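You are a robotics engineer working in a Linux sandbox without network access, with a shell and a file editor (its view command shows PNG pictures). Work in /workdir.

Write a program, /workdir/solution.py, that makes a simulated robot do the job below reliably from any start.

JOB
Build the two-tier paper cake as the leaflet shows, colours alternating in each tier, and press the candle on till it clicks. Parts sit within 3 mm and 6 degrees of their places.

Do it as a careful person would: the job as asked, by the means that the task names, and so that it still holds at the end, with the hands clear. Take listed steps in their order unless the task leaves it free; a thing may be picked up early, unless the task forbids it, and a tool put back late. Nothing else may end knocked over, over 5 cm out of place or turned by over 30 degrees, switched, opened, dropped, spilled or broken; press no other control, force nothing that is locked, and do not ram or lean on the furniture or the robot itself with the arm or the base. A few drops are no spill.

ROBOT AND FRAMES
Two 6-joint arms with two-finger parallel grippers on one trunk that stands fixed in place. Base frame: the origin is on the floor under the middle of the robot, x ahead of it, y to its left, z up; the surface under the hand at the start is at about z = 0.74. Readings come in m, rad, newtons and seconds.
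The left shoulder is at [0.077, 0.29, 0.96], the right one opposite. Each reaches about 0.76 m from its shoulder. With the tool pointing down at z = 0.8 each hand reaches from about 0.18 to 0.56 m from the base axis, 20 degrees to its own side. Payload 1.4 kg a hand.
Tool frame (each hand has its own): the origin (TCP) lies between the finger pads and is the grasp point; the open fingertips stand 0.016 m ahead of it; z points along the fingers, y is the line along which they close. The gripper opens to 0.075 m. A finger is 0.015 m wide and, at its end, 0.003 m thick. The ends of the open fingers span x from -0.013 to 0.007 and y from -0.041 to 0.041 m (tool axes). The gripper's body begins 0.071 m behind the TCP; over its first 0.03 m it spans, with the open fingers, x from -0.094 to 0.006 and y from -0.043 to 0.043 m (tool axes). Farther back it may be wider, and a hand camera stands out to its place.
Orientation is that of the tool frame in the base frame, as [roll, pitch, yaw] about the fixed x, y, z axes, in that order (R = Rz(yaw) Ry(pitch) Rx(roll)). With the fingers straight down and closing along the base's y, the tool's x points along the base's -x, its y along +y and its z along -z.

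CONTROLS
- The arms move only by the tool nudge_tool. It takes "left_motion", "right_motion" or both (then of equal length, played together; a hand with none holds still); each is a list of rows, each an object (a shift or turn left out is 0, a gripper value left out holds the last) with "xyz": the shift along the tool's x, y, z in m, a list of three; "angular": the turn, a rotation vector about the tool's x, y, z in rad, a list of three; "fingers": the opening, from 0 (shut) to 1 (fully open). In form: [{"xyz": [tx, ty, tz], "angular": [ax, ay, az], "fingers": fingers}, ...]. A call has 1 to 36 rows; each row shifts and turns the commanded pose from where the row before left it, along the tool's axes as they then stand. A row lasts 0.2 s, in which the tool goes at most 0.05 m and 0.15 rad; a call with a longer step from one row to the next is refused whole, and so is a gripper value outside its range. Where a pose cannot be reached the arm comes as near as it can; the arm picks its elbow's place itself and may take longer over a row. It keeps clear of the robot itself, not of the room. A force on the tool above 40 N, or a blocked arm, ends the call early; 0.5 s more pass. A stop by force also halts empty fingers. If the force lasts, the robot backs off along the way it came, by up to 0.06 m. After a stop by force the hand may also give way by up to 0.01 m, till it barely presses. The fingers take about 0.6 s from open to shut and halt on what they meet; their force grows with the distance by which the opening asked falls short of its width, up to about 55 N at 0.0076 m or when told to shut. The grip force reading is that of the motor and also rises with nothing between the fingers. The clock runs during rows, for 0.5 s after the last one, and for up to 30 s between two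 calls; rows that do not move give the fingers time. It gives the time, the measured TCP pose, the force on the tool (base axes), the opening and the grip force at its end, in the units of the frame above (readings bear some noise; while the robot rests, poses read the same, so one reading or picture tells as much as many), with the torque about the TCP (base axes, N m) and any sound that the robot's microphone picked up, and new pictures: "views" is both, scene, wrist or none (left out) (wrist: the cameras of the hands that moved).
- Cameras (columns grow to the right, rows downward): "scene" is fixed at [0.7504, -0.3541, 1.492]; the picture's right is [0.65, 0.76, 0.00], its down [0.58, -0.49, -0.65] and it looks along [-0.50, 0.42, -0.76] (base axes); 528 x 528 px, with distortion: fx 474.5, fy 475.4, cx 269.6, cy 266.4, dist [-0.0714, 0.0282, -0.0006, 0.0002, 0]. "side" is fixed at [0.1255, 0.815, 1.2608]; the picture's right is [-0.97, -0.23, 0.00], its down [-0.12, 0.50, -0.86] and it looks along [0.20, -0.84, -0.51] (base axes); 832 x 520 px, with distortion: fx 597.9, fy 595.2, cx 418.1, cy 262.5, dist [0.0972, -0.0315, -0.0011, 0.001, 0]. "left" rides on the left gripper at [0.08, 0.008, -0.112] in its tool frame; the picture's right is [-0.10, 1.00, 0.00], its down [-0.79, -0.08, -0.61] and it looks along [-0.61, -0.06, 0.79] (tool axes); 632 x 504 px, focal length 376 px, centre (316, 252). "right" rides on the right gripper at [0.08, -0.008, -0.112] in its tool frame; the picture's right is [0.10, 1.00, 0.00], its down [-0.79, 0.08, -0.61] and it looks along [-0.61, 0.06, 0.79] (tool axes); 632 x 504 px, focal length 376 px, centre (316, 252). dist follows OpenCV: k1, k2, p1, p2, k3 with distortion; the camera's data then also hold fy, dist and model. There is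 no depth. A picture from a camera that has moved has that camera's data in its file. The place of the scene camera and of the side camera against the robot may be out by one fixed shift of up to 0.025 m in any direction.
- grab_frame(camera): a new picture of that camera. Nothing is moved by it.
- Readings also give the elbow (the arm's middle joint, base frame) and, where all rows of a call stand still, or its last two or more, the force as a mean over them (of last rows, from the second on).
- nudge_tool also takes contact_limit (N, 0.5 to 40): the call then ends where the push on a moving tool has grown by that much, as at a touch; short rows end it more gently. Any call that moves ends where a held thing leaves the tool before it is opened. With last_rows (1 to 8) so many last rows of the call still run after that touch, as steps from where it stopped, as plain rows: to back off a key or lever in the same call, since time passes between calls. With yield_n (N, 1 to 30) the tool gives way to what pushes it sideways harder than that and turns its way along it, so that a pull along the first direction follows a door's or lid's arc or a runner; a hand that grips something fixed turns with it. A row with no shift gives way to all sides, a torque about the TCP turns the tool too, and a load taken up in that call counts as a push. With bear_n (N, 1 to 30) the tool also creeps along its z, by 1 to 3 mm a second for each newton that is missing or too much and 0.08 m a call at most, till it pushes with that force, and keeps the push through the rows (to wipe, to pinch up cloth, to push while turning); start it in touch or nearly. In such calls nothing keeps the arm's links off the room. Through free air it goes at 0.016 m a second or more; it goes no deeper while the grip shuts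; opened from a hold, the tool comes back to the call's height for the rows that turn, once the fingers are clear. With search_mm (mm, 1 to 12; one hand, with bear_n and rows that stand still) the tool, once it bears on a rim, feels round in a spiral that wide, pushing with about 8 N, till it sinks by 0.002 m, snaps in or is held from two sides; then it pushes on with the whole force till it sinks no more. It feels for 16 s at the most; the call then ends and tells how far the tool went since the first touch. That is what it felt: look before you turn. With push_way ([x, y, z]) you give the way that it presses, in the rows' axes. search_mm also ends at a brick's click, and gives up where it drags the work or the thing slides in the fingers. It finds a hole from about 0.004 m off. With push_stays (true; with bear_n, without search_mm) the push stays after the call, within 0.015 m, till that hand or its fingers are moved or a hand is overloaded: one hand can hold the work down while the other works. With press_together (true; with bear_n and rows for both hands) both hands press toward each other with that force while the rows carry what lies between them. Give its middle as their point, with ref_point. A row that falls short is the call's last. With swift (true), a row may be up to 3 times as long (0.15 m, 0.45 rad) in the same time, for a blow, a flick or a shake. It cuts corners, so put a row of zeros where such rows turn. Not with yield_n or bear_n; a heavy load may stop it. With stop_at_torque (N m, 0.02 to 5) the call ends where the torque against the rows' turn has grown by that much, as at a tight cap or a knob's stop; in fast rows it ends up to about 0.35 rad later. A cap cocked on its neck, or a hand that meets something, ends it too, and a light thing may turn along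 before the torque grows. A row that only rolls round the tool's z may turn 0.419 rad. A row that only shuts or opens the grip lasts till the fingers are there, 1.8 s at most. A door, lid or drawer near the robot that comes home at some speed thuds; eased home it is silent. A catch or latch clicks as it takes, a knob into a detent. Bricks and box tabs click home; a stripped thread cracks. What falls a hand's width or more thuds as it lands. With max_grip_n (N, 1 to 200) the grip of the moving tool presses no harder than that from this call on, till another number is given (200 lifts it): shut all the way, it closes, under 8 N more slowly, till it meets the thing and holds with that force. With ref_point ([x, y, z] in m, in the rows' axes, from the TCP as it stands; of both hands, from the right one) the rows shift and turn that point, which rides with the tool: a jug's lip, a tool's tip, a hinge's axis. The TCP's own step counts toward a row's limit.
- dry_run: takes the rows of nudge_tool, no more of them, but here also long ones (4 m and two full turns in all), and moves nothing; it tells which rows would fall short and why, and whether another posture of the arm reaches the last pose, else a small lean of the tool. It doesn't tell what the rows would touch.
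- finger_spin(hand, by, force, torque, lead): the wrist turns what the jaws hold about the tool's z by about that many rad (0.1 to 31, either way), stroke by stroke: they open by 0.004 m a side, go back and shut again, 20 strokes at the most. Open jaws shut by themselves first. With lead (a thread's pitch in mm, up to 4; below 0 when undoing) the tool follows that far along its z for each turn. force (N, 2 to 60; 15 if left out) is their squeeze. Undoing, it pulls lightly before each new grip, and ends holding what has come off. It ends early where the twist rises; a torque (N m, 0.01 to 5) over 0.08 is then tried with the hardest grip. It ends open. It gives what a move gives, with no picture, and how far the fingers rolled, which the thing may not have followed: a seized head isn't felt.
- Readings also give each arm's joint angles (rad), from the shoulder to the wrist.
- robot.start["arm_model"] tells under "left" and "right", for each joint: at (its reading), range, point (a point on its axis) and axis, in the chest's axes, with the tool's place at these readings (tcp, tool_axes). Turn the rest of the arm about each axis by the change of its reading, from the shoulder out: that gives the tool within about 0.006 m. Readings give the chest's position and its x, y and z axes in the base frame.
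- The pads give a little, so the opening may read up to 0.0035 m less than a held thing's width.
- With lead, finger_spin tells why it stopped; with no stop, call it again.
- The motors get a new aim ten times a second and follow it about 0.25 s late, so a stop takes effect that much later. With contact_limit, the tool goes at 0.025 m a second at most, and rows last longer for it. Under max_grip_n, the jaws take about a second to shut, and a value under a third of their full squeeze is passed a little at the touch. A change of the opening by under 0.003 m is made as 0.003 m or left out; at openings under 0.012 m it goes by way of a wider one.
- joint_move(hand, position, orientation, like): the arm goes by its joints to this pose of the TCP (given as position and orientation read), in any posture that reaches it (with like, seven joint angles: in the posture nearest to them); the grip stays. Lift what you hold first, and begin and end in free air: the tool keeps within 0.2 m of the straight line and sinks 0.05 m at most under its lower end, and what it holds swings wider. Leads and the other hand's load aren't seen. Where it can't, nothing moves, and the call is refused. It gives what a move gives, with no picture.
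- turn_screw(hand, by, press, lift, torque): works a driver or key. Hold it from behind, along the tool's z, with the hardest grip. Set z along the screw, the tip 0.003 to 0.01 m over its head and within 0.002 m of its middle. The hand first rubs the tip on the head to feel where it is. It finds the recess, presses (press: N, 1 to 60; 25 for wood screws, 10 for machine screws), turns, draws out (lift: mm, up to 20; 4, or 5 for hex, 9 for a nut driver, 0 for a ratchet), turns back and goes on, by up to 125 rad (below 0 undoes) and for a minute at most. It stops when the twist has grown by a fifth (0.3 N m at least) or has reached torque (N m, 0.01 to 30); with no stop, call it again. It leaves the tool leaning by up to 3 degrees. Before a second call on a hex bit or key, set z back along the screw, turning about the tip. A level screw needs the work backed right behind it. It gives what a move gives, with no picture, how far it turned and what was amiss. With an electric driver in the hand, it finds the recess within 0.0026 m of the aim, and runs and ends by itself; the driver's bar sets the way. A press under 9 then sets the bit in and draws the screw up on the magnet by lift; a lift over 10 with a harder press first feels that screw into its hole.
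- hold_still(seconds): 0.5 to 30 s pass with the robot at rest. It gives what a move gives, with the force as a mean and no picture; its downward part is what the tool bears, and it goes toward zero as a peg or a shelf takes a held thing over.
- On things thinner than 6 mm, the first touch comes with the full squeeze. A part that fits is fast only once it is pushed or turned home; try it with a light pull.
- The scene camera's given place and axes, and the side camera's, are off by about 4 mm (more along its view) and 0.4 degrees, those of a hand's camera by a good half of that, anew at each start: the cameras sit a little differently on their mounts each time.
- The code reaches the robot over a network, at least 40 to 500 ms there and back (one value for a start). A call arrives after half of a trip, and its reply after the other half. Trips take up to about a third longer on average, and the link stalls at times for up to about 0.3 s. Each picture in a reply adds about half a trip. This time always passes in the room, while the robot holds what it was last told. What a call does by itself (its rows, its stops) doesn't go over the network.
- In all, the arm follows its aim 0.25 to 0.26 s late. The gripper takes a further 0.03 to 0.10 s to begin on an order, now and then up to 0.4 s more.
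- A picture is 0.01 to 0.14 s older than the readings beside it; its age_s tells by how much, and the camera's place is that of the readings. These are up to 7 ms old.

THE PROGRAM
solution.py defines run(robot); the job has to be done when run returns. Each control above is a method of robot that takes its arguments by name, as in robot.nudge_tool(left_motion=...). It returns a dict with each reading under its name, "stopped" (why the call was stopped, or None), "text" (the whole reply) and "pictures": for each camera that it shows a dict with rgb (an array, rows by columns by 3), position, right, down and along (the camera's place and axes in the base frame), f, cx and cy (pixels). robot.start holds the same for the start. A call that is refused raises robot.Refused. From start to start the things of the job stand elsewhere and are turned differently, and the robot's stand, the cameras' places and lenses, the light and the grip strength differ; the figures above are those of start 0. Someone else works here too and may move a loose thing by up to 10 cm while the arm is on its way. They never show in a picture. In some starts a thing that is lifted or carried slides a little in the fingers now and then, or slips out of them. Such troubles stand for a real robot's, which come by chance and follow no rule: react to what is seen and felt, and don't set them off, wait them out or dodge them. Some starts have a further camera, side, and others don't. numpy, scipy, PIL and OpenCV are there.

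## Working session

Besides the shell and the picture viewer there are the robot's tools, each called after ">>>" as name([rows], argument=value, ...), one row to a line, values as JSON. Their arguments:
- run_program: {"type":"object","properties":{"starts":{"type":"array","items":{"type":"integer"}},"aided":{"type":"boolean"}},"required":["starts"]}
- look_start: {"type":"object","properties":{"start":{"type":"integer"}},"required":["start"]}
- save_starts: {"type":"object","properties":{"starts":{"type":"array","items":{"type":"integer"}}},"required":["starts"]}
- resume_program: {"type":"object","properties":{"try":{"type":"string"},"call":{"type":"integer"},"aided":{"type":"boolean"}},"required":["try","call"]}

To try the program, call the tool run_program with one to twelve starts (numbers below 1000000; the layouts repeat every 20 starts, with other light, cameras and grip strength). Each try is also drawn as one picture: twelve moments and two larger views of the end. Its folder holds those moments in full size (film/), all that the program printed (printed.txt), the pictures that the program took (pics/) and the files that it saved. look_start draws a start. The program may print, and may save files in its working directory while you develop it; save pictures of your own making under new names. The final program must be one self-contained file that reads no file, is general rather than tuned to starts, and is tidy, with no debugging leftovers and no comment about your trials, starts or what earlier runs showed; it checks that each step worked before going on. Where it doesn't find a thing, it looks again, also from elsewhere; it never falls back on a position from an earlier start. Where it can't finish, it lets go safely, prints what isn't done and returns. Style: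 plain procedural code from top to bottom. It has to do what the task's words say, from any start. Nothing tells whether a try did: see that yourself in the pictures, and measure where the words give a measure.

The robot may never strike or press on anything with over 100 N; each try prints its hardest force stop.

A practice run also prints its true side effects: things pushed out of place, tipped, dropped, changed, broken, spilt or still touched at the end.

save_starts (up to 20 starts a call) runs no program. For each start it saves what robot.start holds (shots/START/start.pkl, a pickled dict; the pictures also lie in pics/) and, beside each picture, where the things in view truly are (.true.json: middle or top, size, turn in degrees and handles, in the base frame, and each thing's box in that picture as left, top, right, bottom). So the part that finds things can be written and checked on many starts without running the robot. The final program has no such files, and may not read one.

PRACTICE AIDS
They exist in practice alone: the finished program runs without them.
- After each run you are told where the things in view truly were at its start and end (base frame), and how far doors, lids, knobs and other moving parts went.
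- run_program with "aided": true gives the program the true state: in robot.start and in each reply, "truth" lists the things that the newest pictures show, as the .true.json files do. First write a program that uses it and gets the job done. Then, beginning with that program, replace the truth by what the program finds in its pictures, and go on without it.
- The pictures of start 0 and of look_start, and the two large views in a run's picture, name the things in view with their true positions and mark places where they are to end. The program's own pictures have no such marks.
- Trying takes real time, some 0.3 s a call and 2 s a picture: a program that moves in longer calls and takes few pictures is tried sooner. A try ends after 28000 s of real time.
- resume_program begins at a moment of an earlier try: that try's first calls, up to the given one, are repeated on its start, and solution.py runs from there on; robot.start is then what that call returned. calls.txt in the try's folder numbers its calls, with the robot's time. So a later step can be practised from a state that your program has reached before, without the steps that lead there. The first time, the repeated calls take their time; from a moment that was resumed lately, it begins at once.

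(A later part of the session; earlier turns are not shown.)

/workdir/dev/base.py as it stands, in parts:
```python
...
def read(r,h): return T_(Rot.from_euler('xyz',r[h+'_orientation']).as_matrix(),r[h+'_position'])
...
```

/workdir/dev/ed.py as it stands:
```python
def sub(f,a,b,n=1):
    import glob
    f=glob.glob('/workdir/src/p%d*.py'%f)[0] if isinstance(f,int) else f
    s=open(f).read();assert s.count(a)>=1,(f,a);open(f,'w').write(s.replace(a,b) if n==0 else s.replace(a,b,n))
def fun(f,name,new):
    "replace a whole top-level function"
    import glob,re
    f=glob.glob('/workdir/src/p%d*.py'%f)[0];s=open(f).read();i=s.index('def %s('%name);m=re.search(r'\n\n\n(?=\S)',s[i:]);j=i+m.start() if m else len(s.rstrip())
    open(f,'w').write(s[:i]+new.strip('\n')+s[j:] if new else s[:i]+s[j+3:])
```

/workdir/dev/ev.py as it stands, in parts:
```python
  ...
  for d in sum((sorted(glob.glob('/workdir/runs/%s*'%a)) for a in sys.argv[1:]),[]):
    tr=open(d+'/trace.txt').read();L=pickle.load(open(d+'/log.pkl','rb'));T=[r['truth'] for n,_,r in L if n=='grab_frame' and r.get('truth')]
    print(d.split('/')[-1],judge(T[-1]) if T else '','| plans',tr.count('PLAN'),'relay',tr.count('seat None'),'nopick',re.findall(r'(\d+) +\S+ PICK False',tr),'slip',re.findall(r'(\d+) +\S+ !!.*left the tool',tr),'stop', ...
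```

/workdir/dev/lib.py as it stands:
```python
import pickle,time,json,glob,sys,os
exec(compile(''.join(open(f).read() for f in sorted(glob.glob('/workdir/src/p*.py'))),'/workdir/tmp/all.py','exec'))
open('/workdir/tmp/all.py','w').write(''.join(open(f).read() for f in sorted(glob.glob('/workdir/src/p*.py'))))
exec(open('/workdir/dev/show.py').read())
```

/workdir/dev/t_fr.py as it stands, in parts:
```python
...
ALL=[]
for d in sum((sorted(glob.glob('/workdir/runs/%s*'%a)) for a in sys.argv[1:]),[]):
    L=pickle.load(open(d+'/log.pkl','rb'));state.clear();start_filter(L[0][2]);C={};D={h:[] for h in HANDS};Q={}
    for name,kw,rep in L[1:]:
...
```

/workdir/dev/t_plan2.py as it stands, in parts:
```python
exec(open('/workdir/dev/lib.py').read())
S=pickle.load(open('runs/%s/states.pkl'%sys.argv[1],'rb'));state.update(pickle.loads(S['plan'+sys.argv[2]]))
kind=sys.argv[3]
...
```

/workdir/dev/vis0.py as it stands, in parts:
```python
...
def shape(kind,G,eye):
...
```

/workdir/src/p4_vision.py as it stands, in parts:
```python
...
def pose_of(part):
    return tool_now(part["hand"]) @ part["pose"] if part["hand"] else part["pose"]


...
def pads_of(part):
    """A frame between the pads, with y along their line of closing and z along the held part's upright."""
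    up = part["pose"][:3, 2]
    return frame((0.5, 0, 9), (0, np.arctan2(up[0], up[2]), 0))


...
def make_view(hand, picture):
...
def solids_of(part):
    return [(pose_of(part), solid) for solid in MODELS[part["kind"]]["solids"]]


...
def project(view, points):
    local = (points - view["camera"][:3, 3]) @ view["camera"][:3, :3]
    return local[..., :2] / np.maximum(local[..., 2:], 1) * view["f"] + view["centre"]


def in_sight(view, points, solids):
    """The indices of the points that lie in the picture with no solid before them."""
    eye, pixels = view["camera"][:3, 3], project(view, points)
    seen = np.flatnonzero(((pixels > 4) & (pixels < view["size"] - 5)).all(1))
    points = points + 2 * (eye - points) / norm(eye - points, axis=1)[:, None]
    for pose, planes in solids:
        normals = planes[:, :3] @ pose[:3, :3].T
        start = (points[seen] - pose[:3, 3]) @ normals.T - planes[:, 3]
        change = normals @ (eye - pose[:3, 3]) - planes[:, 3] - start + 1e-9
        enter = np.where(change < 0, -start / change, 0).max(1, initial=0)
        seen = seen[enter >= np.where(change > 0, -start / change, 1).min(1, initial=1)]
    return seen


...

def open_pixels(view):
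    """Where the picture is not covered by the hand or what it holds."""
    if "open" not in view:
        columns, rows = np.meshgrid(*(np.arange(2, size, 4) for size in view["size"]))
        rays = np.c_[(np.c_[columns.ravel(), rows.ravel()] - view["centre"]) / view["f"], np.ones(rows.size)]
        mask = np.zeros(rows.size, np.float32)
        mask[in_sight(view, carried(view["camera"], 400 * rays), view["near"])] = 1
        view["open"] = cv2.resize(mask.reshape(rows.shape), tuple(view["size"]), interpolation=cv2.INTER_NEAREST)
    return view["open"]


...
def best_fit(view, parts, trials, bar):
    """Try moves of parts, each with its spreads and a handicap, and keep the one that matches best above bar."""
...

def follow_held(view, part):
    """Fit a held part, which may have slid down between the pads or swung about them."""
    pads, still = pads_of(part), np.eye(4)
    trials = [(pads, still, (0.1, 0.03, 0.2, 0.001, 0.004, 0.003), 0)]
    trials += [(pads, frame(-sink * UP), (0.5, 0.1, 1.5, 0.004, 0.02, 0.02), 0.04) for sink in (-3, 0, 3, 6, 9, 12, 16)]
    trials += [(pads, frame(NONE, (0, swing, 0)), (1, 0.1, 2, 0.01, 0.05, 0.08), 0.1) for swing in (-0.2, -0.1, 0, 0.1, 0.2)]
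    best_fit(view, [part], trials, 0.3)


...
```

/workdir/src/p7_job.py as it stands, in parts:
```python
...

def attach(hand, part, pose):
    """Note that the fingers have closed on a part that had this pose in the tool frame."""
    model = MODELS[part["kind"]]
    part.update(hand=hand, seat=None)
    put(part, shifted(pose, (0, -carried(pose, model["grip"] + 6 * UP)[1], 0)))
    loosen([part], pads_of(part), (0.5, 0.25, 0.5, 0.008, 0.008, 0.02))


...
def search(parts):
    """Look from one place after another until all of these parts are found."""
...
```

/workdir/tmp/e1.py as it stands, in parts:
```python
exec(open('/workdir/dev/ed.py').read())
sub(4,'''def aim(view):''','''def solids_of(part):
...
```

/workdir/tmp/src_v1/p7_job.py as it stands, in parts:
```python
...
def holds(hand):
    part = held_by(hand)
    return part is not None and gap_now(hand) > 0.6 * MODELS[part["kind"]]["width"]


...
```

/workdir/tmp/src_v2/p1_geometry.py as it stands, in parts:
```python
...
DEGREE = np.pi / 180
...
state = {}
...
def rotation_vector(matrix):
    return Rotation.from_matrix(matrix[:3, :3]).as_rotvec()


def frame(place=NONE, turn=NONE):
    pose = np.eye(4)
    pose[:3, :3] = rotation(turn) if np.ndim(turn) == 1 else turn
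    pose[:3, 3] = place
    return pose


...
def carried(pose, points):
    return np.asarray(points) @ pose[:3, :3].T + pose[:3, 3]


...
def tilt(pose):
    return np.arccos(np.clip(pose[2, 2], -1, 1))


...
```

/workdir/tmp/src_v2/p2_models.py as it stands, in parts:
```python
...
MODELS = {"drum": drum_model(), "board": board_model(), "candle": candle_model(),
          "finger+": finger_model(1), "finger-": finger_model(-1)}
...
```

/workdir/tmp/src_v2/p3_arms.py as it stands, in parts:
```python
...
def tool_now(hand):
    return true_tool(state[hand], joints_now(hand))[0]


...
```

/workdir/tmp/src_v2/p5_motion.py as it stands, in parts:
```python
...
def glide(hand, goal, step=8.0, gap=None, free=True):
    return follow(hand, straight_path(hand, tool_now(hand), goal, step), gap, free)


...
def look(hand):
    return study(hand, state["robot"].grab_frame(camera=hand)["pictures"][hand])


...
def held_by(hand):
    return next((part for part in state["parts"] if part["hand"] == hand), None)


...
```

View /workdir/tmp/m.png

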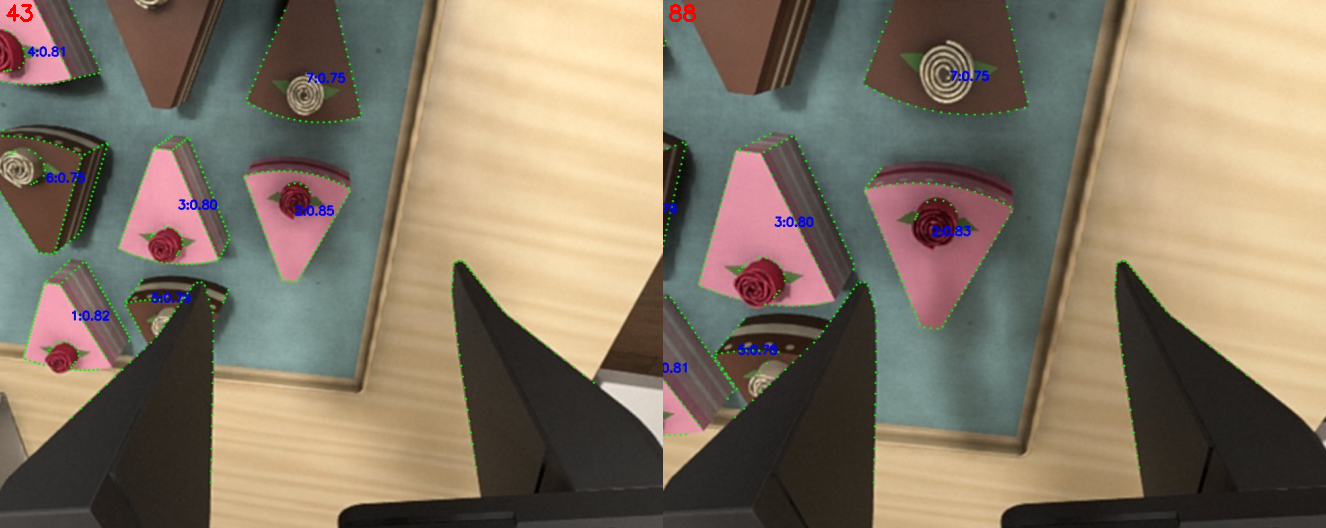

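```bash
cd /workdir && OMP_NUM_THREADS=1 python3 dev/t_truth.py 018_start100 500 530 14 12 10 9 | cut -c1-300; OMP_NUM_THREADS=1 python3 dev/t_truth.py 018_start100 340 425 10 11 12 9 | cut -c1-300
```

```text
501  | 14H m0.72 err [-1.5 -1.3 -0.8] yaw -28/-25 tilt 0.2/0 z 881 | 12  m0.72 err [-0.  -1.2 -1. ] yaw 30/32 tilt 0.1/0 z 824 | 10  m0.72 err [-1.2 -0.4 -0.9] yaw -86/-84 tilt 1.5/0 z 824 | 9  m0.76 err [-0.5 -0.2 -0.1] yaw 0/66 tilt 0.1/0 z 823
503  | 14H m0.73 err [-1.1 -2.  -1.8] yaw -27/-25 tilt 0.1/0 z 863 | 12  m0.75 err [-0.  -1.2 -1. ] yaw 30/32 tilt 0.1/0 z 824 | 10  m0.71 err [-1.3 -0.5 -0.9] yaw -86/-84 tilt 1.5/0 z 824 | 9  m0.76 err [-0.6 -0.3 -0.1] yaw 0/66 tilt 0.1/0 z 823
506  | 14H m0.72 err [-0.7 -1.2 -1.1] yaw -28/-25 tilt 0.1/0 z 833 | 12  m0.76 err [-0.1 -1.2 -1. ] yaw 31/33 tilt 0.1/0 z 824 | 10  m0.67 err [-1.2 -0.5 -0.9] yaw -86/-84 tilt 1.5/0 z 824 | 9  m0.82 err [-0.6 -0.3 -0.1] yaw 0/66 tilt 0.1/0 z 823
510  | 14H m0.81 err [-2.3  0.3 -0.8] yaw -28/-25 tilt 11.3/1 z 824 | 12  m0.80 err [-0.  -1.4  0. ] yaw 31/34 tilt 0.1/0 z 823 | 10  m0.71 err [-1.6 -0.5  0.1] yaw -86/-85 tilt 1.5/0 z 823 | 9  m0.81 err [-0.6 -0.3 -0.1] yaw 0/66 tilt 0.1/0 z 823
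520  | 14  m0.64 err [-1.2 -0.8 -4. ] yaw -27/-23 tilt 0.0/9 z 827 | 12  m0.77 err [ 0.7 -1.9 -1. ] yaw 32/35 tilt 0.1/0 z 824 | 10  m0.68 err [-1.8 -0.7 -0.9] yaw -86/-83 tilt 1.5/0 z 824 | 9  m0.78 err [-0.6 -0.3 -0.1] yaw 0/67 tilt 0.1/0 z 823
525  | 14  m0.71 err [-0.1 -0.4 -4. ] yaw -26/-23 tilt 0.0/9 z 827 | 12  m0.81 err [ 0.7 -1.5 -1. ] yaw 32/35 tilt 0.1/0 z 824 | 10  m0.74 err [-1.7 -0.9 -0.9] yaw -86/-83 tilt 1.5/0 z 824 | 9  m0.81 err [-0.6 -0.2 -0.1] yaw 0/67 tilt 0.1/0 z 823
340  | 10H m0.75 err [-1.7 -0.2 -0.3] yaw -91/-89 tilt 0.2/0 z 861 | 11  m0.76 err [-13.7  -0.6  -0.4] yaw 11/13 tilt 0.0/0 z 768 | 12  m0.76 err [-6.8  1.7 -0.4] yaw 8/10 tilt 0.2/0 z 768 | 9  m0.82 err [-0.1 -0.3 -0.2] yaw 0/61 tilt 0.0/0 z 823
343  | 10H m0.74 err [-1.6 -0.5 -0.6] yaw -91/-89 tilt 0.3/0 z 834 | 11  m0.67 err [-14.   -0.6  -0.5] yaw 11/13 tilt 0.0/0 z 768 | 12  m0.77 err [-7.   1.8 -0.4] yaw 8/10 tilt 0.2/0 z 768 | 9  m0.82 err [-0.1 -0.2 -0.2] yaw 0/61 tilt 0.0/0 z 823
348  | 10H m0.74 err [-1.6 -0.5 -0.1] yaw -91/-89 tilt 0.1/0 z 823 | 11  m0.67 err [-13.8  -0.7  -0.5] yaw 11/13 tilt 0.1/0 z 768 | 12  m0.74 err [-6.9  1.7 -0.4] yaw 8/10 tilt 0.2/0 z 768 | 9  m0.82 err [-0.1 -0.2 -0.2] yaw 0/61 tilt 0.0/0 z 823
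351  | 10  m0.78 err [-1.5 -0.6 -1.1] yaw -91/-89 tilt 0.0/0 z 824 | 11  m0.77 err [-13.8  -0.7  -0.5] yaw 11/13 tilt 0.1/0 z 768 | 12  m0.77 err [-6.9  1.7 -0.4] yaw 8/10 tilt 0.2/0 z 768 | 9  m0.82 err [-0.1 -0.2 -0.2] yaw 0/61 tilt 0.1/0 z 823
356  | 10  m0.00 err [-1.5 -0.6 -1.1] yaw -91/-89 tilt 0.0/0 z 824 | 11  m0.74 err [-13.9  -0.8  -0.5] yaw 11/13 tilt 0.1/0 z 768 | 12  m0.69 err [-7.   1.7 -0.4] yaw 8/10 tilt 0.2/0 z 768 | 9  m0.00 err [-0.1 -0.2 -0.2] yaw 0/61 tilt 0.1/0 z 823
358  | 10  m0.00 err [-1.5 -0.6 -1.1] yaw -91/-89 tilt 0.0/0 z 824 | 11  m0.74 err [-13.9  -0.8  -0.5] yaw 11/13 tilt 0.1/0 z 768 | 12  m0.00 err [-7.   1.7 -0.4] yaw 8/10 tilt 0.2/0 z 768 | 9  m0.00 err [-0.  -0.2 -0.2] yaw 0/61 tilt 0.1/0 z 823
360  | 10  m0.00 err [-1.5 -0.6 -1.1] yaw -91/-89 tilt 0.0/0 z 824 | 11  m0.70 err [-13.8  -0.8  -0.5] yaw 11/13 tilt 0.1/0 z 768 | 12  m0.00 err [-7.   1.7 -0.4] yaw 8/10 tilt 0.2/0 z 768 | 9  m0.00 err [-0.  -0.2 -0.2] yaw 0/61 tilt 0.1/0 z 823
366  | 10  m0.66 err [-1.6 -0.6 -1.1] yaw -92/-89 tilt 0.0/0 z 824 | 11H m0.62 err [-1.4  1.4 -7.6] yaw 148/151 tilt 2.8/0 z 882 | 12  m0.70 err [-6.5  1.8 -0.4] yaw 8/10 tilt 0.2/0 z 768 | 9  m0.72 err [-0.1 -0.2 -0.2] yaw 0/61 tilt 0.1/0 z 823
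368  | 10  m0.59 err [-1.7 -0.6 -1.1] yaw -92/-89 tilt 0.0/0 z 824 | 11H m0.59 err [-1.   0.6 -8. ] yaw 149/151 tilt 0.5/2 z 867 | 12  m0.67 err [-6.6  2.  -0.4] yaw 8/10 tilt 0.2/0 z 768 | 9  m0.72 err [-0.1 -0.2 -0.2] yaw 0/61 tilt 0.1/0 z 823
371  | 10  m0.52 err [-2.  -0.6 -1.1] yaw -92/-90 tilt 0.0/0 z 824 | 11H m0.51 err [-1.2  1.2 -7.9] yaw 149/152 tilt 0.3/3 z 840 | 12  m0.00 err [-7.7  2.7 -0.4] yaw 8/10 tilt 0.2/0 z 768 | 9  m0.75 err [-1.  -0.2 -0.2] yaw 0/60 tilt 0.1/0 z 823
376  | 10  m0.57 err [-1.9 -0.8 -1.2] yaw -92/-90 tilt 0.1/0 z 824 | 11H m0.46 err [-0.8  0.9 -7.6] yaw 148/151 tilt 0.4/3 z 829 | 12  m0.00 err [-7.9  2.6 -0.4] yaw 8/10 tilt 0.2/0 z 768 | 9  m0.78 err [-1.  -0.2 -0.2] yaw 0/60 tilt 0.1/0 z 823
386  | 10  m0.69 err [-0.9  0.3  1.3] yaw -87/-84 tilt 2.9/0 z 824 | 11  m0.58 err [ 0.1  0.4 -1.1] yaw 148/151 tilt 0.0/0 z 824 | 12  m0.67 err [-7.4  2.3 -0.4] yaw 8/10 tilt 0.2/0 z 768 | 9  m0.72 err [-0.9 -0.2 -0.2] yaw 0/66 tilt 0.1/0 z 823
395  | 10  m0.00 err [-0.8  0.3  1.3] yaw -87/-84 tilt 2.9/0 z 824 | 11  m0.00 err [ 0.1  0.3 -1.1] yaw 148/151 tilt 0.0/0 z 824 | 12  m0.79 err [-7.2  2.  -0.4] yaw 8/10 tilt 0.2/0 z 768 | 9  m0.00 err [-0.9 -0.2 -0.2] yaw 0/66 tilt 0.1/0 z 823
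397  | 10  m0.00 err [-0.8  0.3  1.3] yaw -87/-84 tilt 2.9/0 z 824 | 11  m0.00 err [ 0.1  0.3 -1.1] yaw 148/151 tilt 0.0/0 z 824 | 12  m0.74 err [-7.2  1.8 -0.4] yaw 8/10 tilt 0.2/0 z 768 | 9  m0.00 err [-0.9 -0.2 -0.2] yaw 0/66 tilt 0.1/0 z 823
399  | 10  m0.00 err [-0.8  0.3  1.4] yaw -87/-84 tilt 2.9/0 z 824 | 11  m0.00 err [ 0.1  0.3 -1.1] yaw 148/151 tilt 0.0/0 z 824 | 12  m0.74 err [-7.2  1.8 -0.4] yaw 8/10 tilt 0.2/0 z 768 | 9  m0.00 err [-0.9 -0.2 -0.2] yaw 0/66 tilt 0.1/0 z 823
406  | 10  m0.72 err [-1.1 -0.2 -0.3] yaw -87/-84 tilt 1.6/0 z 824 | 11  m0.73 err [ 0.5  0.5 -1.1] yaw 148/151 tilt 0.0/0 z 824 | 12H m0.75 err [ 0.1 -2.  -0.6] yaw 32/34 tilt 0.3/0 z 885 | 9  m0.79 err [-0.8 -0.2 -0.2] yaw 0/66 tilt 0.1/0 z 823
408  | 10  m0.73 err [-1.1 -0.4 -0.7] yaw -87/-84 tilt 1.4/0 z 824 | 11  m0.77 err [ 0.5  0.5 -1.1] yaw 148/151 tilt 0.0/0 z 824 | 12H m0.76 err [ 0.3 -1.6 -0.3] yaw 31/33 tilt 0.2/0 z 861 | 9  m0.81 err [-0.7 -0.2 -0.2] yaw 0/66 tilt 0.1/0 z 823
411  | 10  m0.74 err [-1.1 -0.4 -0.8] yaw -87/-84 tilt 1.3/0 z 824 | 11  m0.79 err [ 0.6  0.5 -1.1] yaw 148/151 tilt 0.0/0 z 824 | 12H m0.80 err [ 0.3 -1.9 -1. ] yaw 31/33 tilt 0.1/0 z 834 | 9  m0.82 err [-0.7 -0.2 -0.2] yaw 0/66 tilt 0.1/0 z 823
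415  | 10  m0.74 err [-1.1 -0.5 -0.9] yaw -87/-84 tilt 1.2/0 z 824 | 11  m0.79 err [ 0.7  0.5 -0.1] yaw 148/151 tilt 0.0/0 z 823 | 12H m0.81 err [ 0.6 -1.5 -0.3] yaw 31/33 tilt 0.2/0 z 823 | 9  m0.81 err [-0.6 -0.2 -0.1] yaw 0/66 tilt 0.1/0 z 823
421  | 10  m0.74 err [-1.2 -0.6 -0.9] yaw -87/-84 tilt 1.1/0 z 824 | 11  m0.77 err [ 0.7  0.4 -1.1] yaw 148/151 tilt 0.0/0 z 824 | 12  m0.78 err [ 0.1 -1.4 -1.1] yaw 31/33 tilt 0.0/0 z 824 | 9  m0.80 err [-0.6 -0.2 -0.1] yaw 0/66 tilt 0.1/0 z 823
```

```bash
cd /workdir && OMP_NUM_THREADS=1 python3 dev/z.py 018_start100:510:14 018_start100:520:14 018_start100:525:14 018_start100:525:9
```

```text
(no output)
```

View /workdir/tmp/m.png

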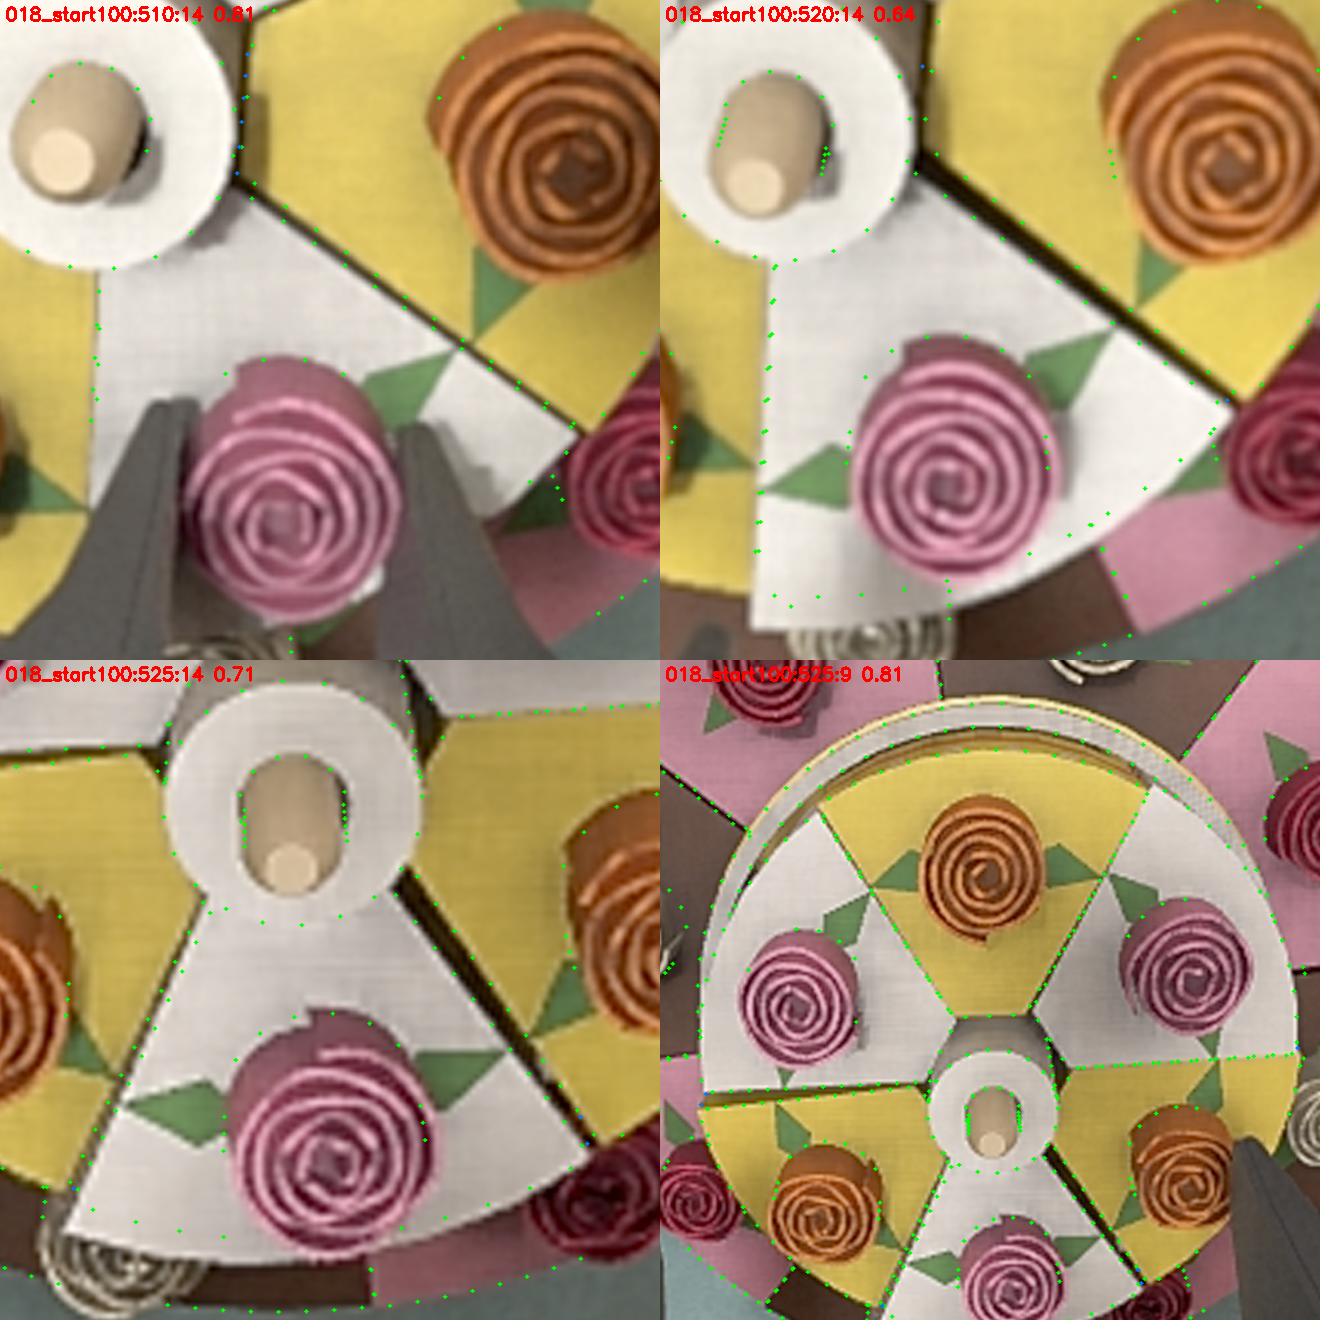

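```bash
cd /workdir && cat > dev/t_held.py <<'EOF'
# held estimate against the truth, from the stored states of aided runs
exec(open('/workdir/dev/lib.py').read())
import re
CEN={'pink':(48.6,0,26.7),'brown':(48.6,0,26.7),'yellow':(31.8,0,22.7),'white':(31.8,0,22.7),'board':(0,0,25.3),'drum':(0,0,59),'candle':(0,0,33)}
cases=[]
for d in sum((sorted(glob.glob('/workdir/runs/%s*'%a)) for a in sys.argv[1:]),[]):
    L=pickle.load(open(d+'/log.pkl','rb'));S=pickle.load(open(d+'/states.pkl','rb'));rows={};base=None
    for n in sorted(k for k in S if isinstance(k,int) and k>0):
        state.clear();state.update(pickle.loads(S[n]));rep=L[n][2];hand=L[n][1]['camera'];p=held_by(hand)
        if not p: base=None;continue
        i=[q is p for q in state['parts']].index(True)
        if base is None: base=p['pose'].copy();first=n
        cases.append((d.split('/')[-1],n,i,first))
        m=re.search(r'\n *%d +\S+ look .* %d:(\S+).*held \[(.*?)\] \[(.*?)\]'%(n,i),open(d+'/trace.txt').read())
        if not m: continue
        pose=frame(np.array(m[2].split(),float),np.radians(np.array(m[3].split(),float)))
        mid=MODELS[p['kind']]['middle'];dm=base[:3,:3].T@(carried(pose,mid)-carried(base,mid));ang=norm(rotation_vector(inv(base)@pose))/DEGREE
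        T=rep['truth'];D=[t for t in L[0][2]['truth']+T if 'drum' in t['name']][-1];off=np.array(D['centre'])*1e3-carried(state['parts'][0]['pose'],CEN['drum'])
        c=carried(tool_now(hand)@pose,CEN[p['kind']])+off;C=[t for t in T if p['kind'] in t['name']]
        t=min(C,key=lambda t:norm(np.array(t['centre'])*1e3-c)) if C else None
        rows.setdefault((first,i,p['kind']),[]).append((n,float(m[1].strip('?')),dm[2],ang,(c-np.array(t['centre'])*1e3)[2] if t else 0,tilt(tool_now(hand)@pose)/DEGREE,t['tilt'] if t else -1))
    for k,v in rows.items():
        v=np.array(v)
        if abs(v[:,2]).max()>2 or v[:,3].max()>4 or abs(v[:,4]).max()>3 or v[:,1].min()<.45:
            print(d.split('/')[-1],k,' '.join('[%d m%.2f dz%.0f a%.0f|ez%.0f t%.0f/%d]'%tuple(r) for r in v[:5]))
pickle.dump(cases,open('/workdir/tmp/held_cases.pkl','wb'))
EOF
OMP_NUM_THREADS=1 python3 dev/t_held.py 014 015 017 018 | cut -c1-260
```

```text
014_start4 (389, 13, 'white') [389 m0.65 dz-0 a1|ez-1 t1/0] [391 m0.61 dz-1 a1|ez-2 t0/0] [396 m0.38 dz-1 a1|ez-1 t0/0]
015_start1 (167, 5, 'brown') [167 m0.65 dz-14 a3|ez-15 t2/1] [169 m0.64 dz-14 a3|ez-15 t0/3] [173 m0.64 dz-14 a3|ez-15 t0/3] [176 m0.56 dz-11 a2|ez-11 t1/3] [178 m0.57 dz-11 a2|ez-11 t1/2]
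015_start1 (392, 15, 'white') [392 m0.73 dz-0 a0|ez-0 t1/0] [394 m0.71 dz-1 a0|ez-1 t0/0] [402 m0.73 dz-1 a0|ez-1 t0/1] [406 m0.75 dz-4 a1|ez-4 t1/1]
015_start19 (143, 6, 'brown') [143 m0.72 dz1 a1|ez0 t0/0] [145 m0.72 dz1 a1|ez-0 t0/1] [155 m0.71 dz1 a1|ez-1 t0/1] [159 m0.68 dz2 a1|ez1 t0/0]
015_start19 (212, 8, 'brown') [212 m0.61 dz0 a0|ez0 t1/1] [214 m0.54 dz0 a0|ez-1 t0/0] [221 m0.56 dz0 a0|ez-1 t0/0] [230 m0.50 dz2 a1|ez1 t1/0]
015_start19 (399, 15, 'white') [399 m0.57 dz-0 a1|ez-1 t1/1] [401 m0.57 dz-0 a1|ez-0 t1/0] [406 m0.45 dz-0 a1|ez-1 t1/1] [415 m0.38 dz-0 a1|ez-1 t0/0]
015_start19 (430, 14, 'white') [430 m0.61 dz0 a1|ez-1 t0/0] [432 m0.61 dz0 a1|ez-1 t0/0] [435 m0.37 dz0 a1|ez1 t0/0] [442 m0.40 dz0 a1|ez-0 t0/1]
015_start2 (139, 7, 'brown') [139 m0.57 dz-17 a1|ez-17 t1/0] [141 m0.57 dz-17 a1|ez-18 t0/1] [144 m0.56 dz-17 a1|ez-19 t0/1] [149 m0.53 dz-17 a2|ez-18 t0/1]
015_start2 (337, 11, 'yellow') [337 m0.62 dz-0 a1|ez-0 t1/0] [339 m0.58 dz-0 a1|ez-1 t1/1] [348 m0.47 dz-0 a1|ez-1 t0/1] [351 m0.42 dz-0 a1|ez-0 t0/1]
017_start0 (188, 5, 'brown') [188 m0.50 dz0 a1|ez-0 t0/0] [190 m0.48 dz0 a1|ez-1 t0/0] [194 m0.51 dz0 a0|ez-1 t0/0] [196 m0.40 dz1 a1|ez-0 t0/0]
017_start13 (214, 7, 'brown') [214 m0.67 dz1 a1|ez0 t1/1] [216 m0.67 dz1 a1|ez1 t1/0] [219 m0.71 dz2 a1|ez1 t1/1] [223 m0.67 dz4 a1|ez3 t1/0] [225 m0.63 dz4 a1|ez4 t1/1]
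017_start14 (296, 9, 'board') [296 m0.75 dz0 a0|ez5 t0/0] [298 m0.74 dz0 a0|ez-1 t1/0] [300 m0.77 dz0 a0|ez-0 t0/0]
017_start14 (376, 12, 'yellow') [376 m0.61 dz0 a0|ez0 t0/0] [378 m0.60 dz-0 a0|ez-2 t1/1] [382 m0.61 dz-7 a0|ez-8 t0/0] [385 m0.64 dz-7 a0|ez-8 t0/0]
017_start14 (425, 15, 'white') [425 m0.66 dz3 a0|ez2 t0/0] [427 m0.65 dz2 a0|ez1 t0/0] [430 m0.72 dz-2 a2|ez-3 t2/0] [434 m0.73 dz-1 a1|ez-2 t0/2]
017_start16 (206, 8, 'brown') [206 m0.58 dz0 a1|ez-0 t1/0] [208 m0.57 dz0 a1|ez-1 t0/1] [213 m0.59 dz1 a2|ez0 t1/1] [215 m0.63 dz2 a1|ez1 t0/1]
018_start100 (247, 6, 'brown') [247 m0.55 dz1 a1|ez-0 t1/0] [249 m0.54 dz1 a1|ez-0 t0/1] [255 m0.71 dz1 a1|ez-0 t0/1] [260 m0.74 dz2 a1|ez1 t0/1]
018_start100 (366, 11, 'yellow') [366 m0.62 dz-7 a3|ez-7 t3/0] [368 m0.59 dz-7 a3|ez-8 t0/2] [371 m0.51 dz-7 a3|ez-8 t0/3] [376 m0.46 dz-7 a3|ez-7 t0/3]
018_start100 (501, 14, 'white') [501 m0.72 dz-0 a0|ez1 t0/0] [503 m0.73 dz-1 a0|ez-2 t0/0] [506 m0.72 dz-1 a0|ez-1 t0/0] [510 m0.81 dz0 a11|ez-1 t11/1]
018_start104 (392, 11, 'yellow') [392 m0.65 dz-2 a9|ez-3 t9/0] [394 m0.66 dz-1 a9|ez-3 t0/9] [397 m0.55 dz-1 a8|ez-2 t0/9] [406 m0.55 dz-1 a8|ez-2 t0/8]
018_start104 (465, 14, 'white') [465 m0.64 dz-0 a0|ez-1 t0/0] [467 m0.61 dz1 a5|ez0 t5/0] [472 m0.68 dz1 a4|ez-1 t0/5] [481 m0.71 dz0 a4|ez-0 t0/4]
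018_start105 (222, 5, 'brown') [222 m0.62 dz0 a0|ez-1 t0/0] [224 m0.62 dz0 a1|ez-0 t0/1] [227 m0.59 dz-17 a1|ez-17 t0/1] [230 m0.62 dz-14 a2|ez-14 t2/1]
018_start106 (141, 1, 'pink') [141 m0.70 dz-1 a11|ez-1 t11/1] [143 m0.76 dz-1 a11|ez-2 t1/10] [146 m0.66 dz-1 a11|ez-2 t0/11] [152 m0.70 dz-1 a11|ez-2 t0/11]
018_start106 (425, 15, 'white') [425 m0.74 dz3 a1|ez2 t1/1] [427 m0.76 dz3 a1|ez-1 t1/0] [432 m0.57 dz3 a1|ez-1 t0/0] [437 m0.76 dz2 a1|ez-1 t0/1]
018_start107 (288, 12, 'yellow') [288 m0.72 dz-3 a1|ez-4 t1/0] [290 m0.73 dz-3 a1|ez-2 t0/1] [293 m0.75 dz-2 a1|ez-2 t0/1] [302 m0.75 dz-2 a1|ez-1 t0/0]
018_start109 (364, 12, 'yellow') [364 m0.64 dz-0 a0|ez-1 t0/0] [366 m0.65 dz-1 a0|ez-2 t0/0] [369 m0.66 dz-8 a1|ez-9 t1/0] [378 m0.58 dz-8 a1|ez-8 t0/0]
018_start115 (325, 12, 'yellow') [325 m0.62 dz0 a1|ez0 t0/0] [327 m0.60 dz-0 a1|ez-1 t0/0] [330 m0.66 dz-7 a0|ez-9 t1/1] [333 m0.60 dz-7 a0|ez-9 t0/0]
018_start117 (224, 6, 'brown') [224 m0.53 dz0 a1|ez-1 t1/0] [226 m0.56 dz0 a1|ez-1 t0/1] [229 m0.60 dz0 a1|ez0 t0/1] [234 m0.66 dz-14 a1|ez-15 t0/1]
018_start118 (267, 8, 'brown') [267 m0.56 dz0 a1|ez-1 t1/0] [269 m0.62 dz1 a1|ez-2 t0/1] [273 m0.62 dz1 a1|ez-1 t0/1] [277 m0.54 dz3 a1|ez1 t1/1]
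```

```bash
cd /workdir && OMP_NUM_THREADS=1 python3 dev/z.py 018_start100:366:11:pre 018_start100:366:11 018_start100:510:14:pre 018_start100:506:14
```

```text
(no output)
```

View /workdir/tmp/m.png

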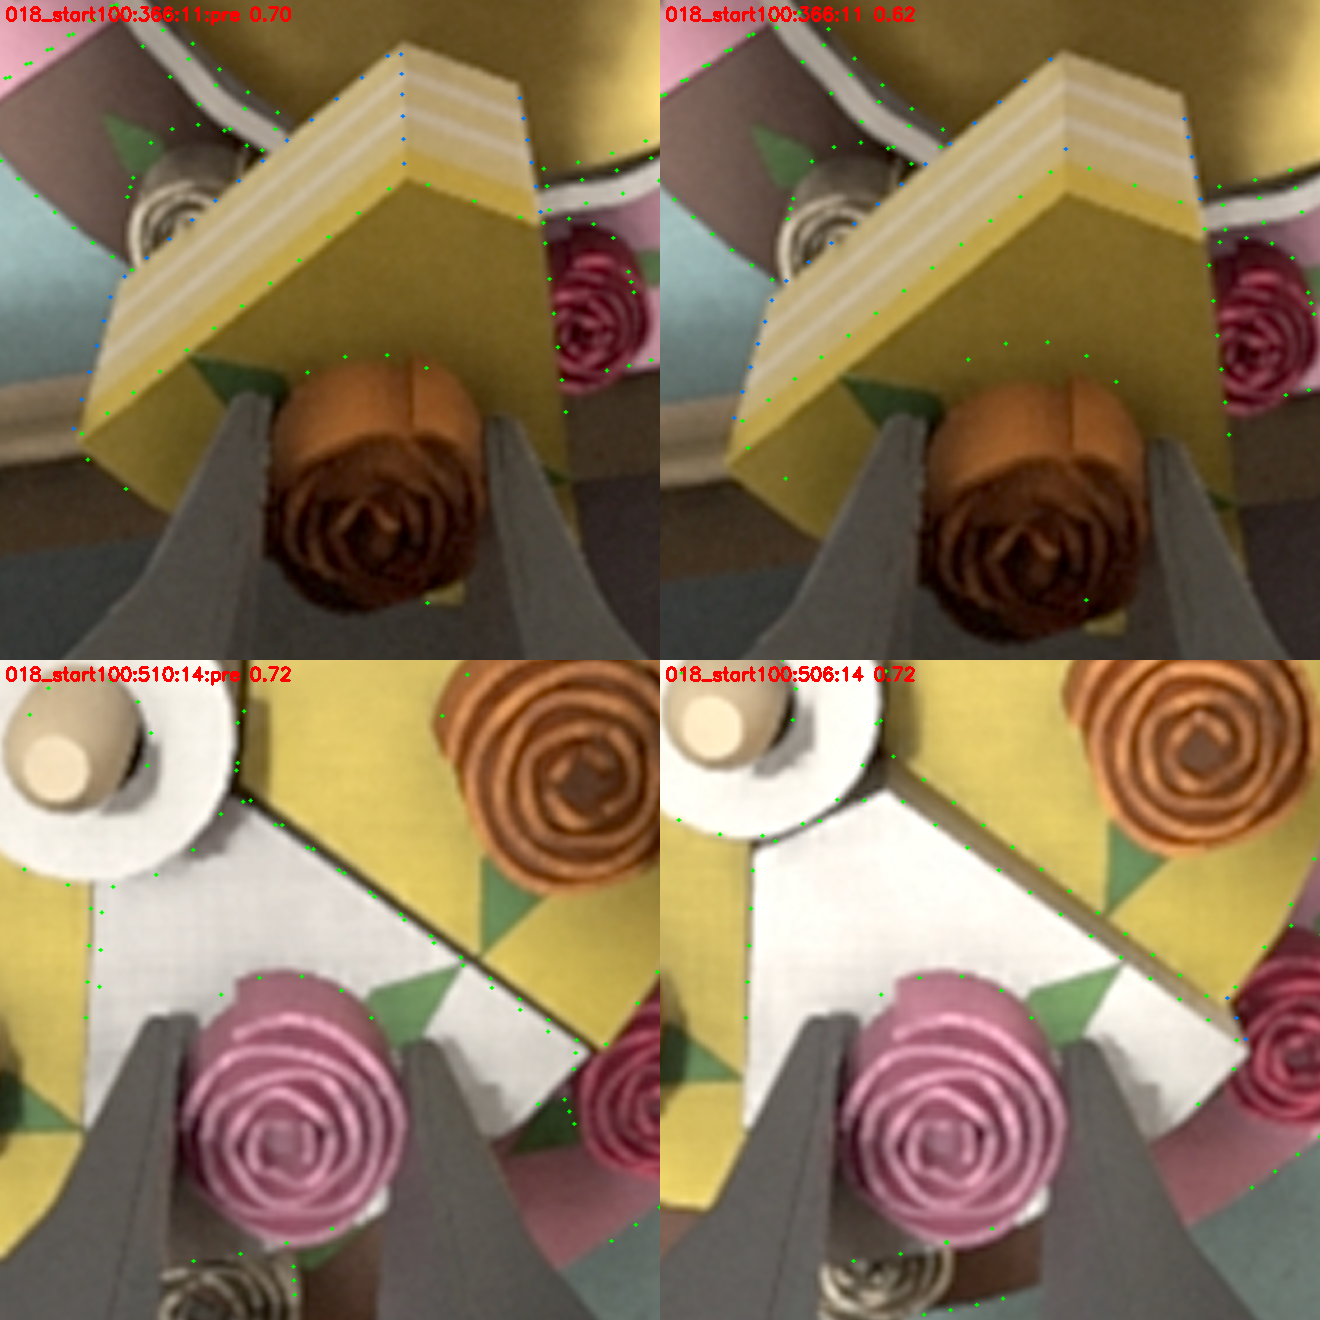

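```bash
cd /workdir && cat > tmp/e2.py <<'EOF'
exec(open('/workdir/dev/ed.py').read())
fun(4,'in_sight','''
def passage(points, eye, pose, planes):
    """The shares of the way from points to the eye at which it enters and leaves a solid."""
    normals = planes[:, :3] @ pose[:3, :3].T
    start = (points - pose[:3, 3]) @ normals.T - planes[:, 3]
    change = normals @ (eye - pose[:3, 3]) - planes[:, 3] - start + 1e-9
    return np.where(change < 0, -start / change, 0).max(1), np.where(change > 0, -start / change, 1).min(1)


def in_sight(view, points, solids):
    """The indices of the points that lie in the picture with no solid before them."""
    eye, pixels = view["camera"][:3, 3], project(view, points)
    seen = np.flatnonzero(((pixels > 4) & (pixels < view["size"] - 5)).all(1))
    points = points + 2 * (eye - points) / norm(eye - points, axis=1)[:, None]
    for solid in solids:
        enter, leave = passage(points[seen], eye, *solid)
        seen = seen[enter >= leave]
    return seen


def far_points(view, step):
    """A point far out on the ray of every so many pixels."""
    pixels = np.dstack(np.meshgrid(*(np.arange(step // 2, size, step) for size in view["size"])))
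    return carried(view["camera"], 400 * np.dstack([(pixels - view["centre"]) / view["f"], np.ones(pixels.shape[:2])]))
''')
fun(4,'open_pixels','''
def open_pixels(view):
    """Where the picture is not covered by the hand or what it holds."""
    if "open" not in view:
        points = far_points(view, 4)
        mask = np.zeros(points.shape[:2], np.float32)
        mask.flat[in_sight(view, points.reshape(-1, 3), view["near"])] = 1
        view["open"] = cv2.resize(mask, tuple(view["size"]), interpolation=cv2.INTER_NEAREST)
    return view["open"]
''')
fun(4,'follow_held','''
def slopes_at(view, points):
    """The steps of colour in the picture at these points, each scaled to one at the most."""
    if "slopes" not in view:
        slopes = np.dstack([cv2.Sobel(view["lab"], cv2.CV_32F, *way) for way in ((1, 0), (0, 1))])
        view["slopes"] = slopes / np.sqrt(np.square(slopes).sum(2, keepdims=True) + 15 ** 2)
    pixels = np.atleast_3d(project(view, points).T).T.astype(np.float32)
    return np.dstack([cv2.remap(half, pixels, None, cv2.INTER_LINEAR) for half in np.dsplit(view["slopes"], 2)])


def remember_looks(view, part):
    """Keep the points of a held part at which the picture shows the clearest steps."""
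    eye, points = view["camera"][:3, 3], far_points(view, 2).reshape(-1, 3)
    ways = [passage(points, eye, *solid) for solid in solids_of(part)]
    shares = np.max([leave * (enter < leave) for enter, leave in ways], 0)
    points = (points + shares[:, None] * (eye - points))[shares > 0]
    points = points[in_sight(view, points, view["near"])]
    slopes = slopes_at(view, points[None])[0]
    clearest = np.argsort(-norm(slopes, axis=1))[:600]
    part["looks"] = carried(inv(pose_of(part)), points[clearest]), slopes[clearest]


def slide_of(view, part):
    """How a held part has slid and swung between the pads, going by its remembered looks."""
    (points, slopes), pads = part["looks"], pads_of(part)
    points, units = carried(inv(pads) @ part["pose"], points), np.array([1, 1, 1, 0.03, 0.03, 0.03])

    def scores(moves):
        places = np.array([carried(view["tool"] @ pads @ frame(*(move * units).reshape(2, 3)), points) for move in moves])
        return (slopes_at(view, places) * slopes).sum(2).mean(1) - 0.015 * np.sqrt(norm(moves, axis=1))

    grid = np.array([(0, 0, -sink, 0, swing, 0) for sink in np.arange(-5, 22, 0.7) for swing in range(-14, 15)])
    steps, found = np.vstack([np.zeros(6), np.eye(6)[[0, 2, 4, 5]], -np.eye(6)[[0, 2, 4, 5]]]), []
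    for move in (np.zeros(6), *grid[np.argsort(-scores(grid))[:4]]):
        for size in np.repeat((0.8, 0.4, 0.2), 4):
            move = move + size * steps[scores(move + size * steps).argmax()]
        found.append(move)
    return found[scores(np.array(found)).argmax()] * units


def follow_held(view, part):
    """Fit a held part, which may have moved in the fingers since the last picture."""
    pads, move = pads_of(part), slide_of(view, part) if part["looks"] else np.zeros(6)
    spreads = np.array([0.1, 0.03, 0.15, 0.001, 0.003, 0.003]) * (1 + min(norm(move[:3]) + 30 * norm(move[3:]), 4))
    best_fit(view, [part], [(pads, frame(*move.reshape(2, 3)), spreads, 0)], 0)
    remember_looks(view, part)
''')
sub(4,'''    pixels = np.atleast_3d(project(view, points).T).T.astype(np.float32)
''','''    pixels = project(view, points).astype(np.float32)
''')
sub(7,'''    part.update(hand=hand, seat=None)
''','''    part.update(hand=hand, seat=None, looks=None)
''')
sub(7,'''    attach(hand, part, pose)
    glide(''','''    attach(hand, part, pose)
    look(hand)
    glide(''')
EOF
python3 tmp/e2.py && cat > dev/t_slide.py <<'EOF'
# replay the held looks of runs through follow_held: the estimate should stay put
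exec(open('/workdir/dev/lib.py').read())
cases=pickle.load(open('/workdir/tmp/held_cases.pkl','rb'));G={}
for r,n,i,first in cases:
    if any(r.startswith(a) for a in sys.argv[1:]): G.setdefault(r,{}).setdefault((first,i),[]).append(n)
t0=time.process_time();N=0;ALL=[]
for r,groups in G.items():
    L=pickle.load(open(f'/workdir/runs/{r}/log.pkl','rb'));S=pickle.load(open(f'/workdir/runs/{r}/states.pkl','rb'))
    for (first,i),ns in groups.items():
        keep=None;out=[]
        for n in ns:
            state.clear();state.update(pickle.loads(S[n]));hand=L[n][1]['camera'];pic=L[n][2]['pictures'][hand];p=state['parts'][i]
            if keep is None: p['looks']=None;base=p['pose']
            else: p['pose'],p['looks']=keep
            v=make_view(hand,{**pic,'rgb':cv2.imdecode(pic['rgb'],1)})
            m=slide_of(v,p) if p['looks'] else np.zeros(6);follow_held(v,p);keep=p['pose'],p['looks'];N+=1
            out.append(np.r_[n,m[[0,2]],m[[4,5]]/DEGREE,p['match'] or 0])
        out=np.array(out);ALL+=list(out[1:]);mid=MODELS[p['kind']]['middle']
        if abs(out[:,1:3]).max()>1 or abs(out[:,3:5]).max()>2.5: print(r,p['kind'],' '.join('[%d x%.1f z%.1f s%.1f t%.1f m%.2f]'%tuple(o) for o in out if abs(o[1:5]).max()>0),'net %.1f %.1f'%(norm(carried(p['pose'],mid)-carried(base,mid)),norm(rotation_vector(inv(base)@p['pose']))/DEGREE))
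ALL=np.array(ALL);print(N,(time.process_time()-t0)/N,'nonzero',(abs(ALL[:,1:5]).max(1)>0).mean())
EOF
(OMP_NUM_THREADS=1 python3 dev/t_slide.py 018_start10 > tmp/o1.txt 2>&1 &  OMP_NUM_THREADS=1 python3 dev/t_slide.py 018_start11 017 > tmp/o2.txt 2>&1; wait); cut -c1-240 tmp/o1.txt tmp/o2.txt
```

```text
018_start100 brown [255 x0.2 z0.2 s-2.8 t-0.3 m0.68] [260 x0.2 z-0.1 s-1.0 t0.0 m0.64] net 1.2 3.7
018_start100 white [450 x0.0 z0.8 s-4.5 t-0.3 m0.71] net 1.6 4.2
018_start104 white [481 x0.0 z0.2 s-3.4 t-0.3 m0.72] net 1.5 3.9
018_start105 brown [260 x0.6 z0.2 s-10.3 t0.0 m0.48] net 4.4 9.5
018_start106 brown [222 x0.0 z0.7 s-3.4 t0.7 m0.76] [225 x0.4 z1.1 s-10.7 t1.0 m0.42] net 5.8 11.6
018_start106 white [432 x-0.8 z0.0 s1.4 t0.0 m0.15] [437 x0.0 z5.2 s1.7 t0.7 m0.66] net 4.8 2.6
018_start107 brown [211 x-0.2 z1.4 s-8.3 t-0.3 m0.67] net 3.5 7.4
018_start107 white [374 x0.0 z0.1 s0.0 t0.0 m0.64] [386 x0.0 z0.8 s-6.9 t-0.3 m0.51] net 2.2 5.6
018_start109 brown [205 x-0.2 z0.4 s-0.7 t2.8 m0.48] net 1.5 1.8
018_start109 white [458 x0.2 z-0.3 s-2.8 t-2.1 m0.60] net 2.3 3.1
404 0.5172503395074257 nonzero 0.0781758957654723
Traceback (most recent call last):
  File "/workdir/dev/t_slide.py", line 16, in <module>
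    m=slide_of(v,p) if p['looks'] else np.zeros(6);follow_held(v,p);keep=p['pose'],p['looks'];N+=1
                                                   ~~~~~~~~~~~^^^^^
  File "/workdir/tmp/all.py", line 861, in follow_held
    best_fit(view, [part], [(pads, frame(*move.reshape(2, 3)), spreads, 0)], 0)
    ~~~~~~~~^^^^^^^^^^^^^^^^^^^^^^^^^^^^^^^^^^^^^^^^^^^^^^^^^^^^^^^^^^^^^^^^^^^
  File "/workdir/tmp/all.py", line 808, in best_fit
    fit_outlines(view, parts)
    ~~~~~~~~~~~~^^^^^^^^^^^^^
  File "/workdir/tmp/all.py", line 631, in fit_outlines
    points, pixels, normals, colours = outline(view, part)
                                       ~~~~~~~^^^^^^^^^^^^
  File "/workdir/tmp/all.py", line 598, in outline
    keep = keep[in_sight(view, points[keep], view["near"] + view["far"] + part["doubt"] * solids_of(part))]
                                                                          ~~~~~~~~~~~~~~^~~~~~~~~~~~~~~~~
TypeError: can't multiply sequence by non-int of type 'numpy.bool'
```

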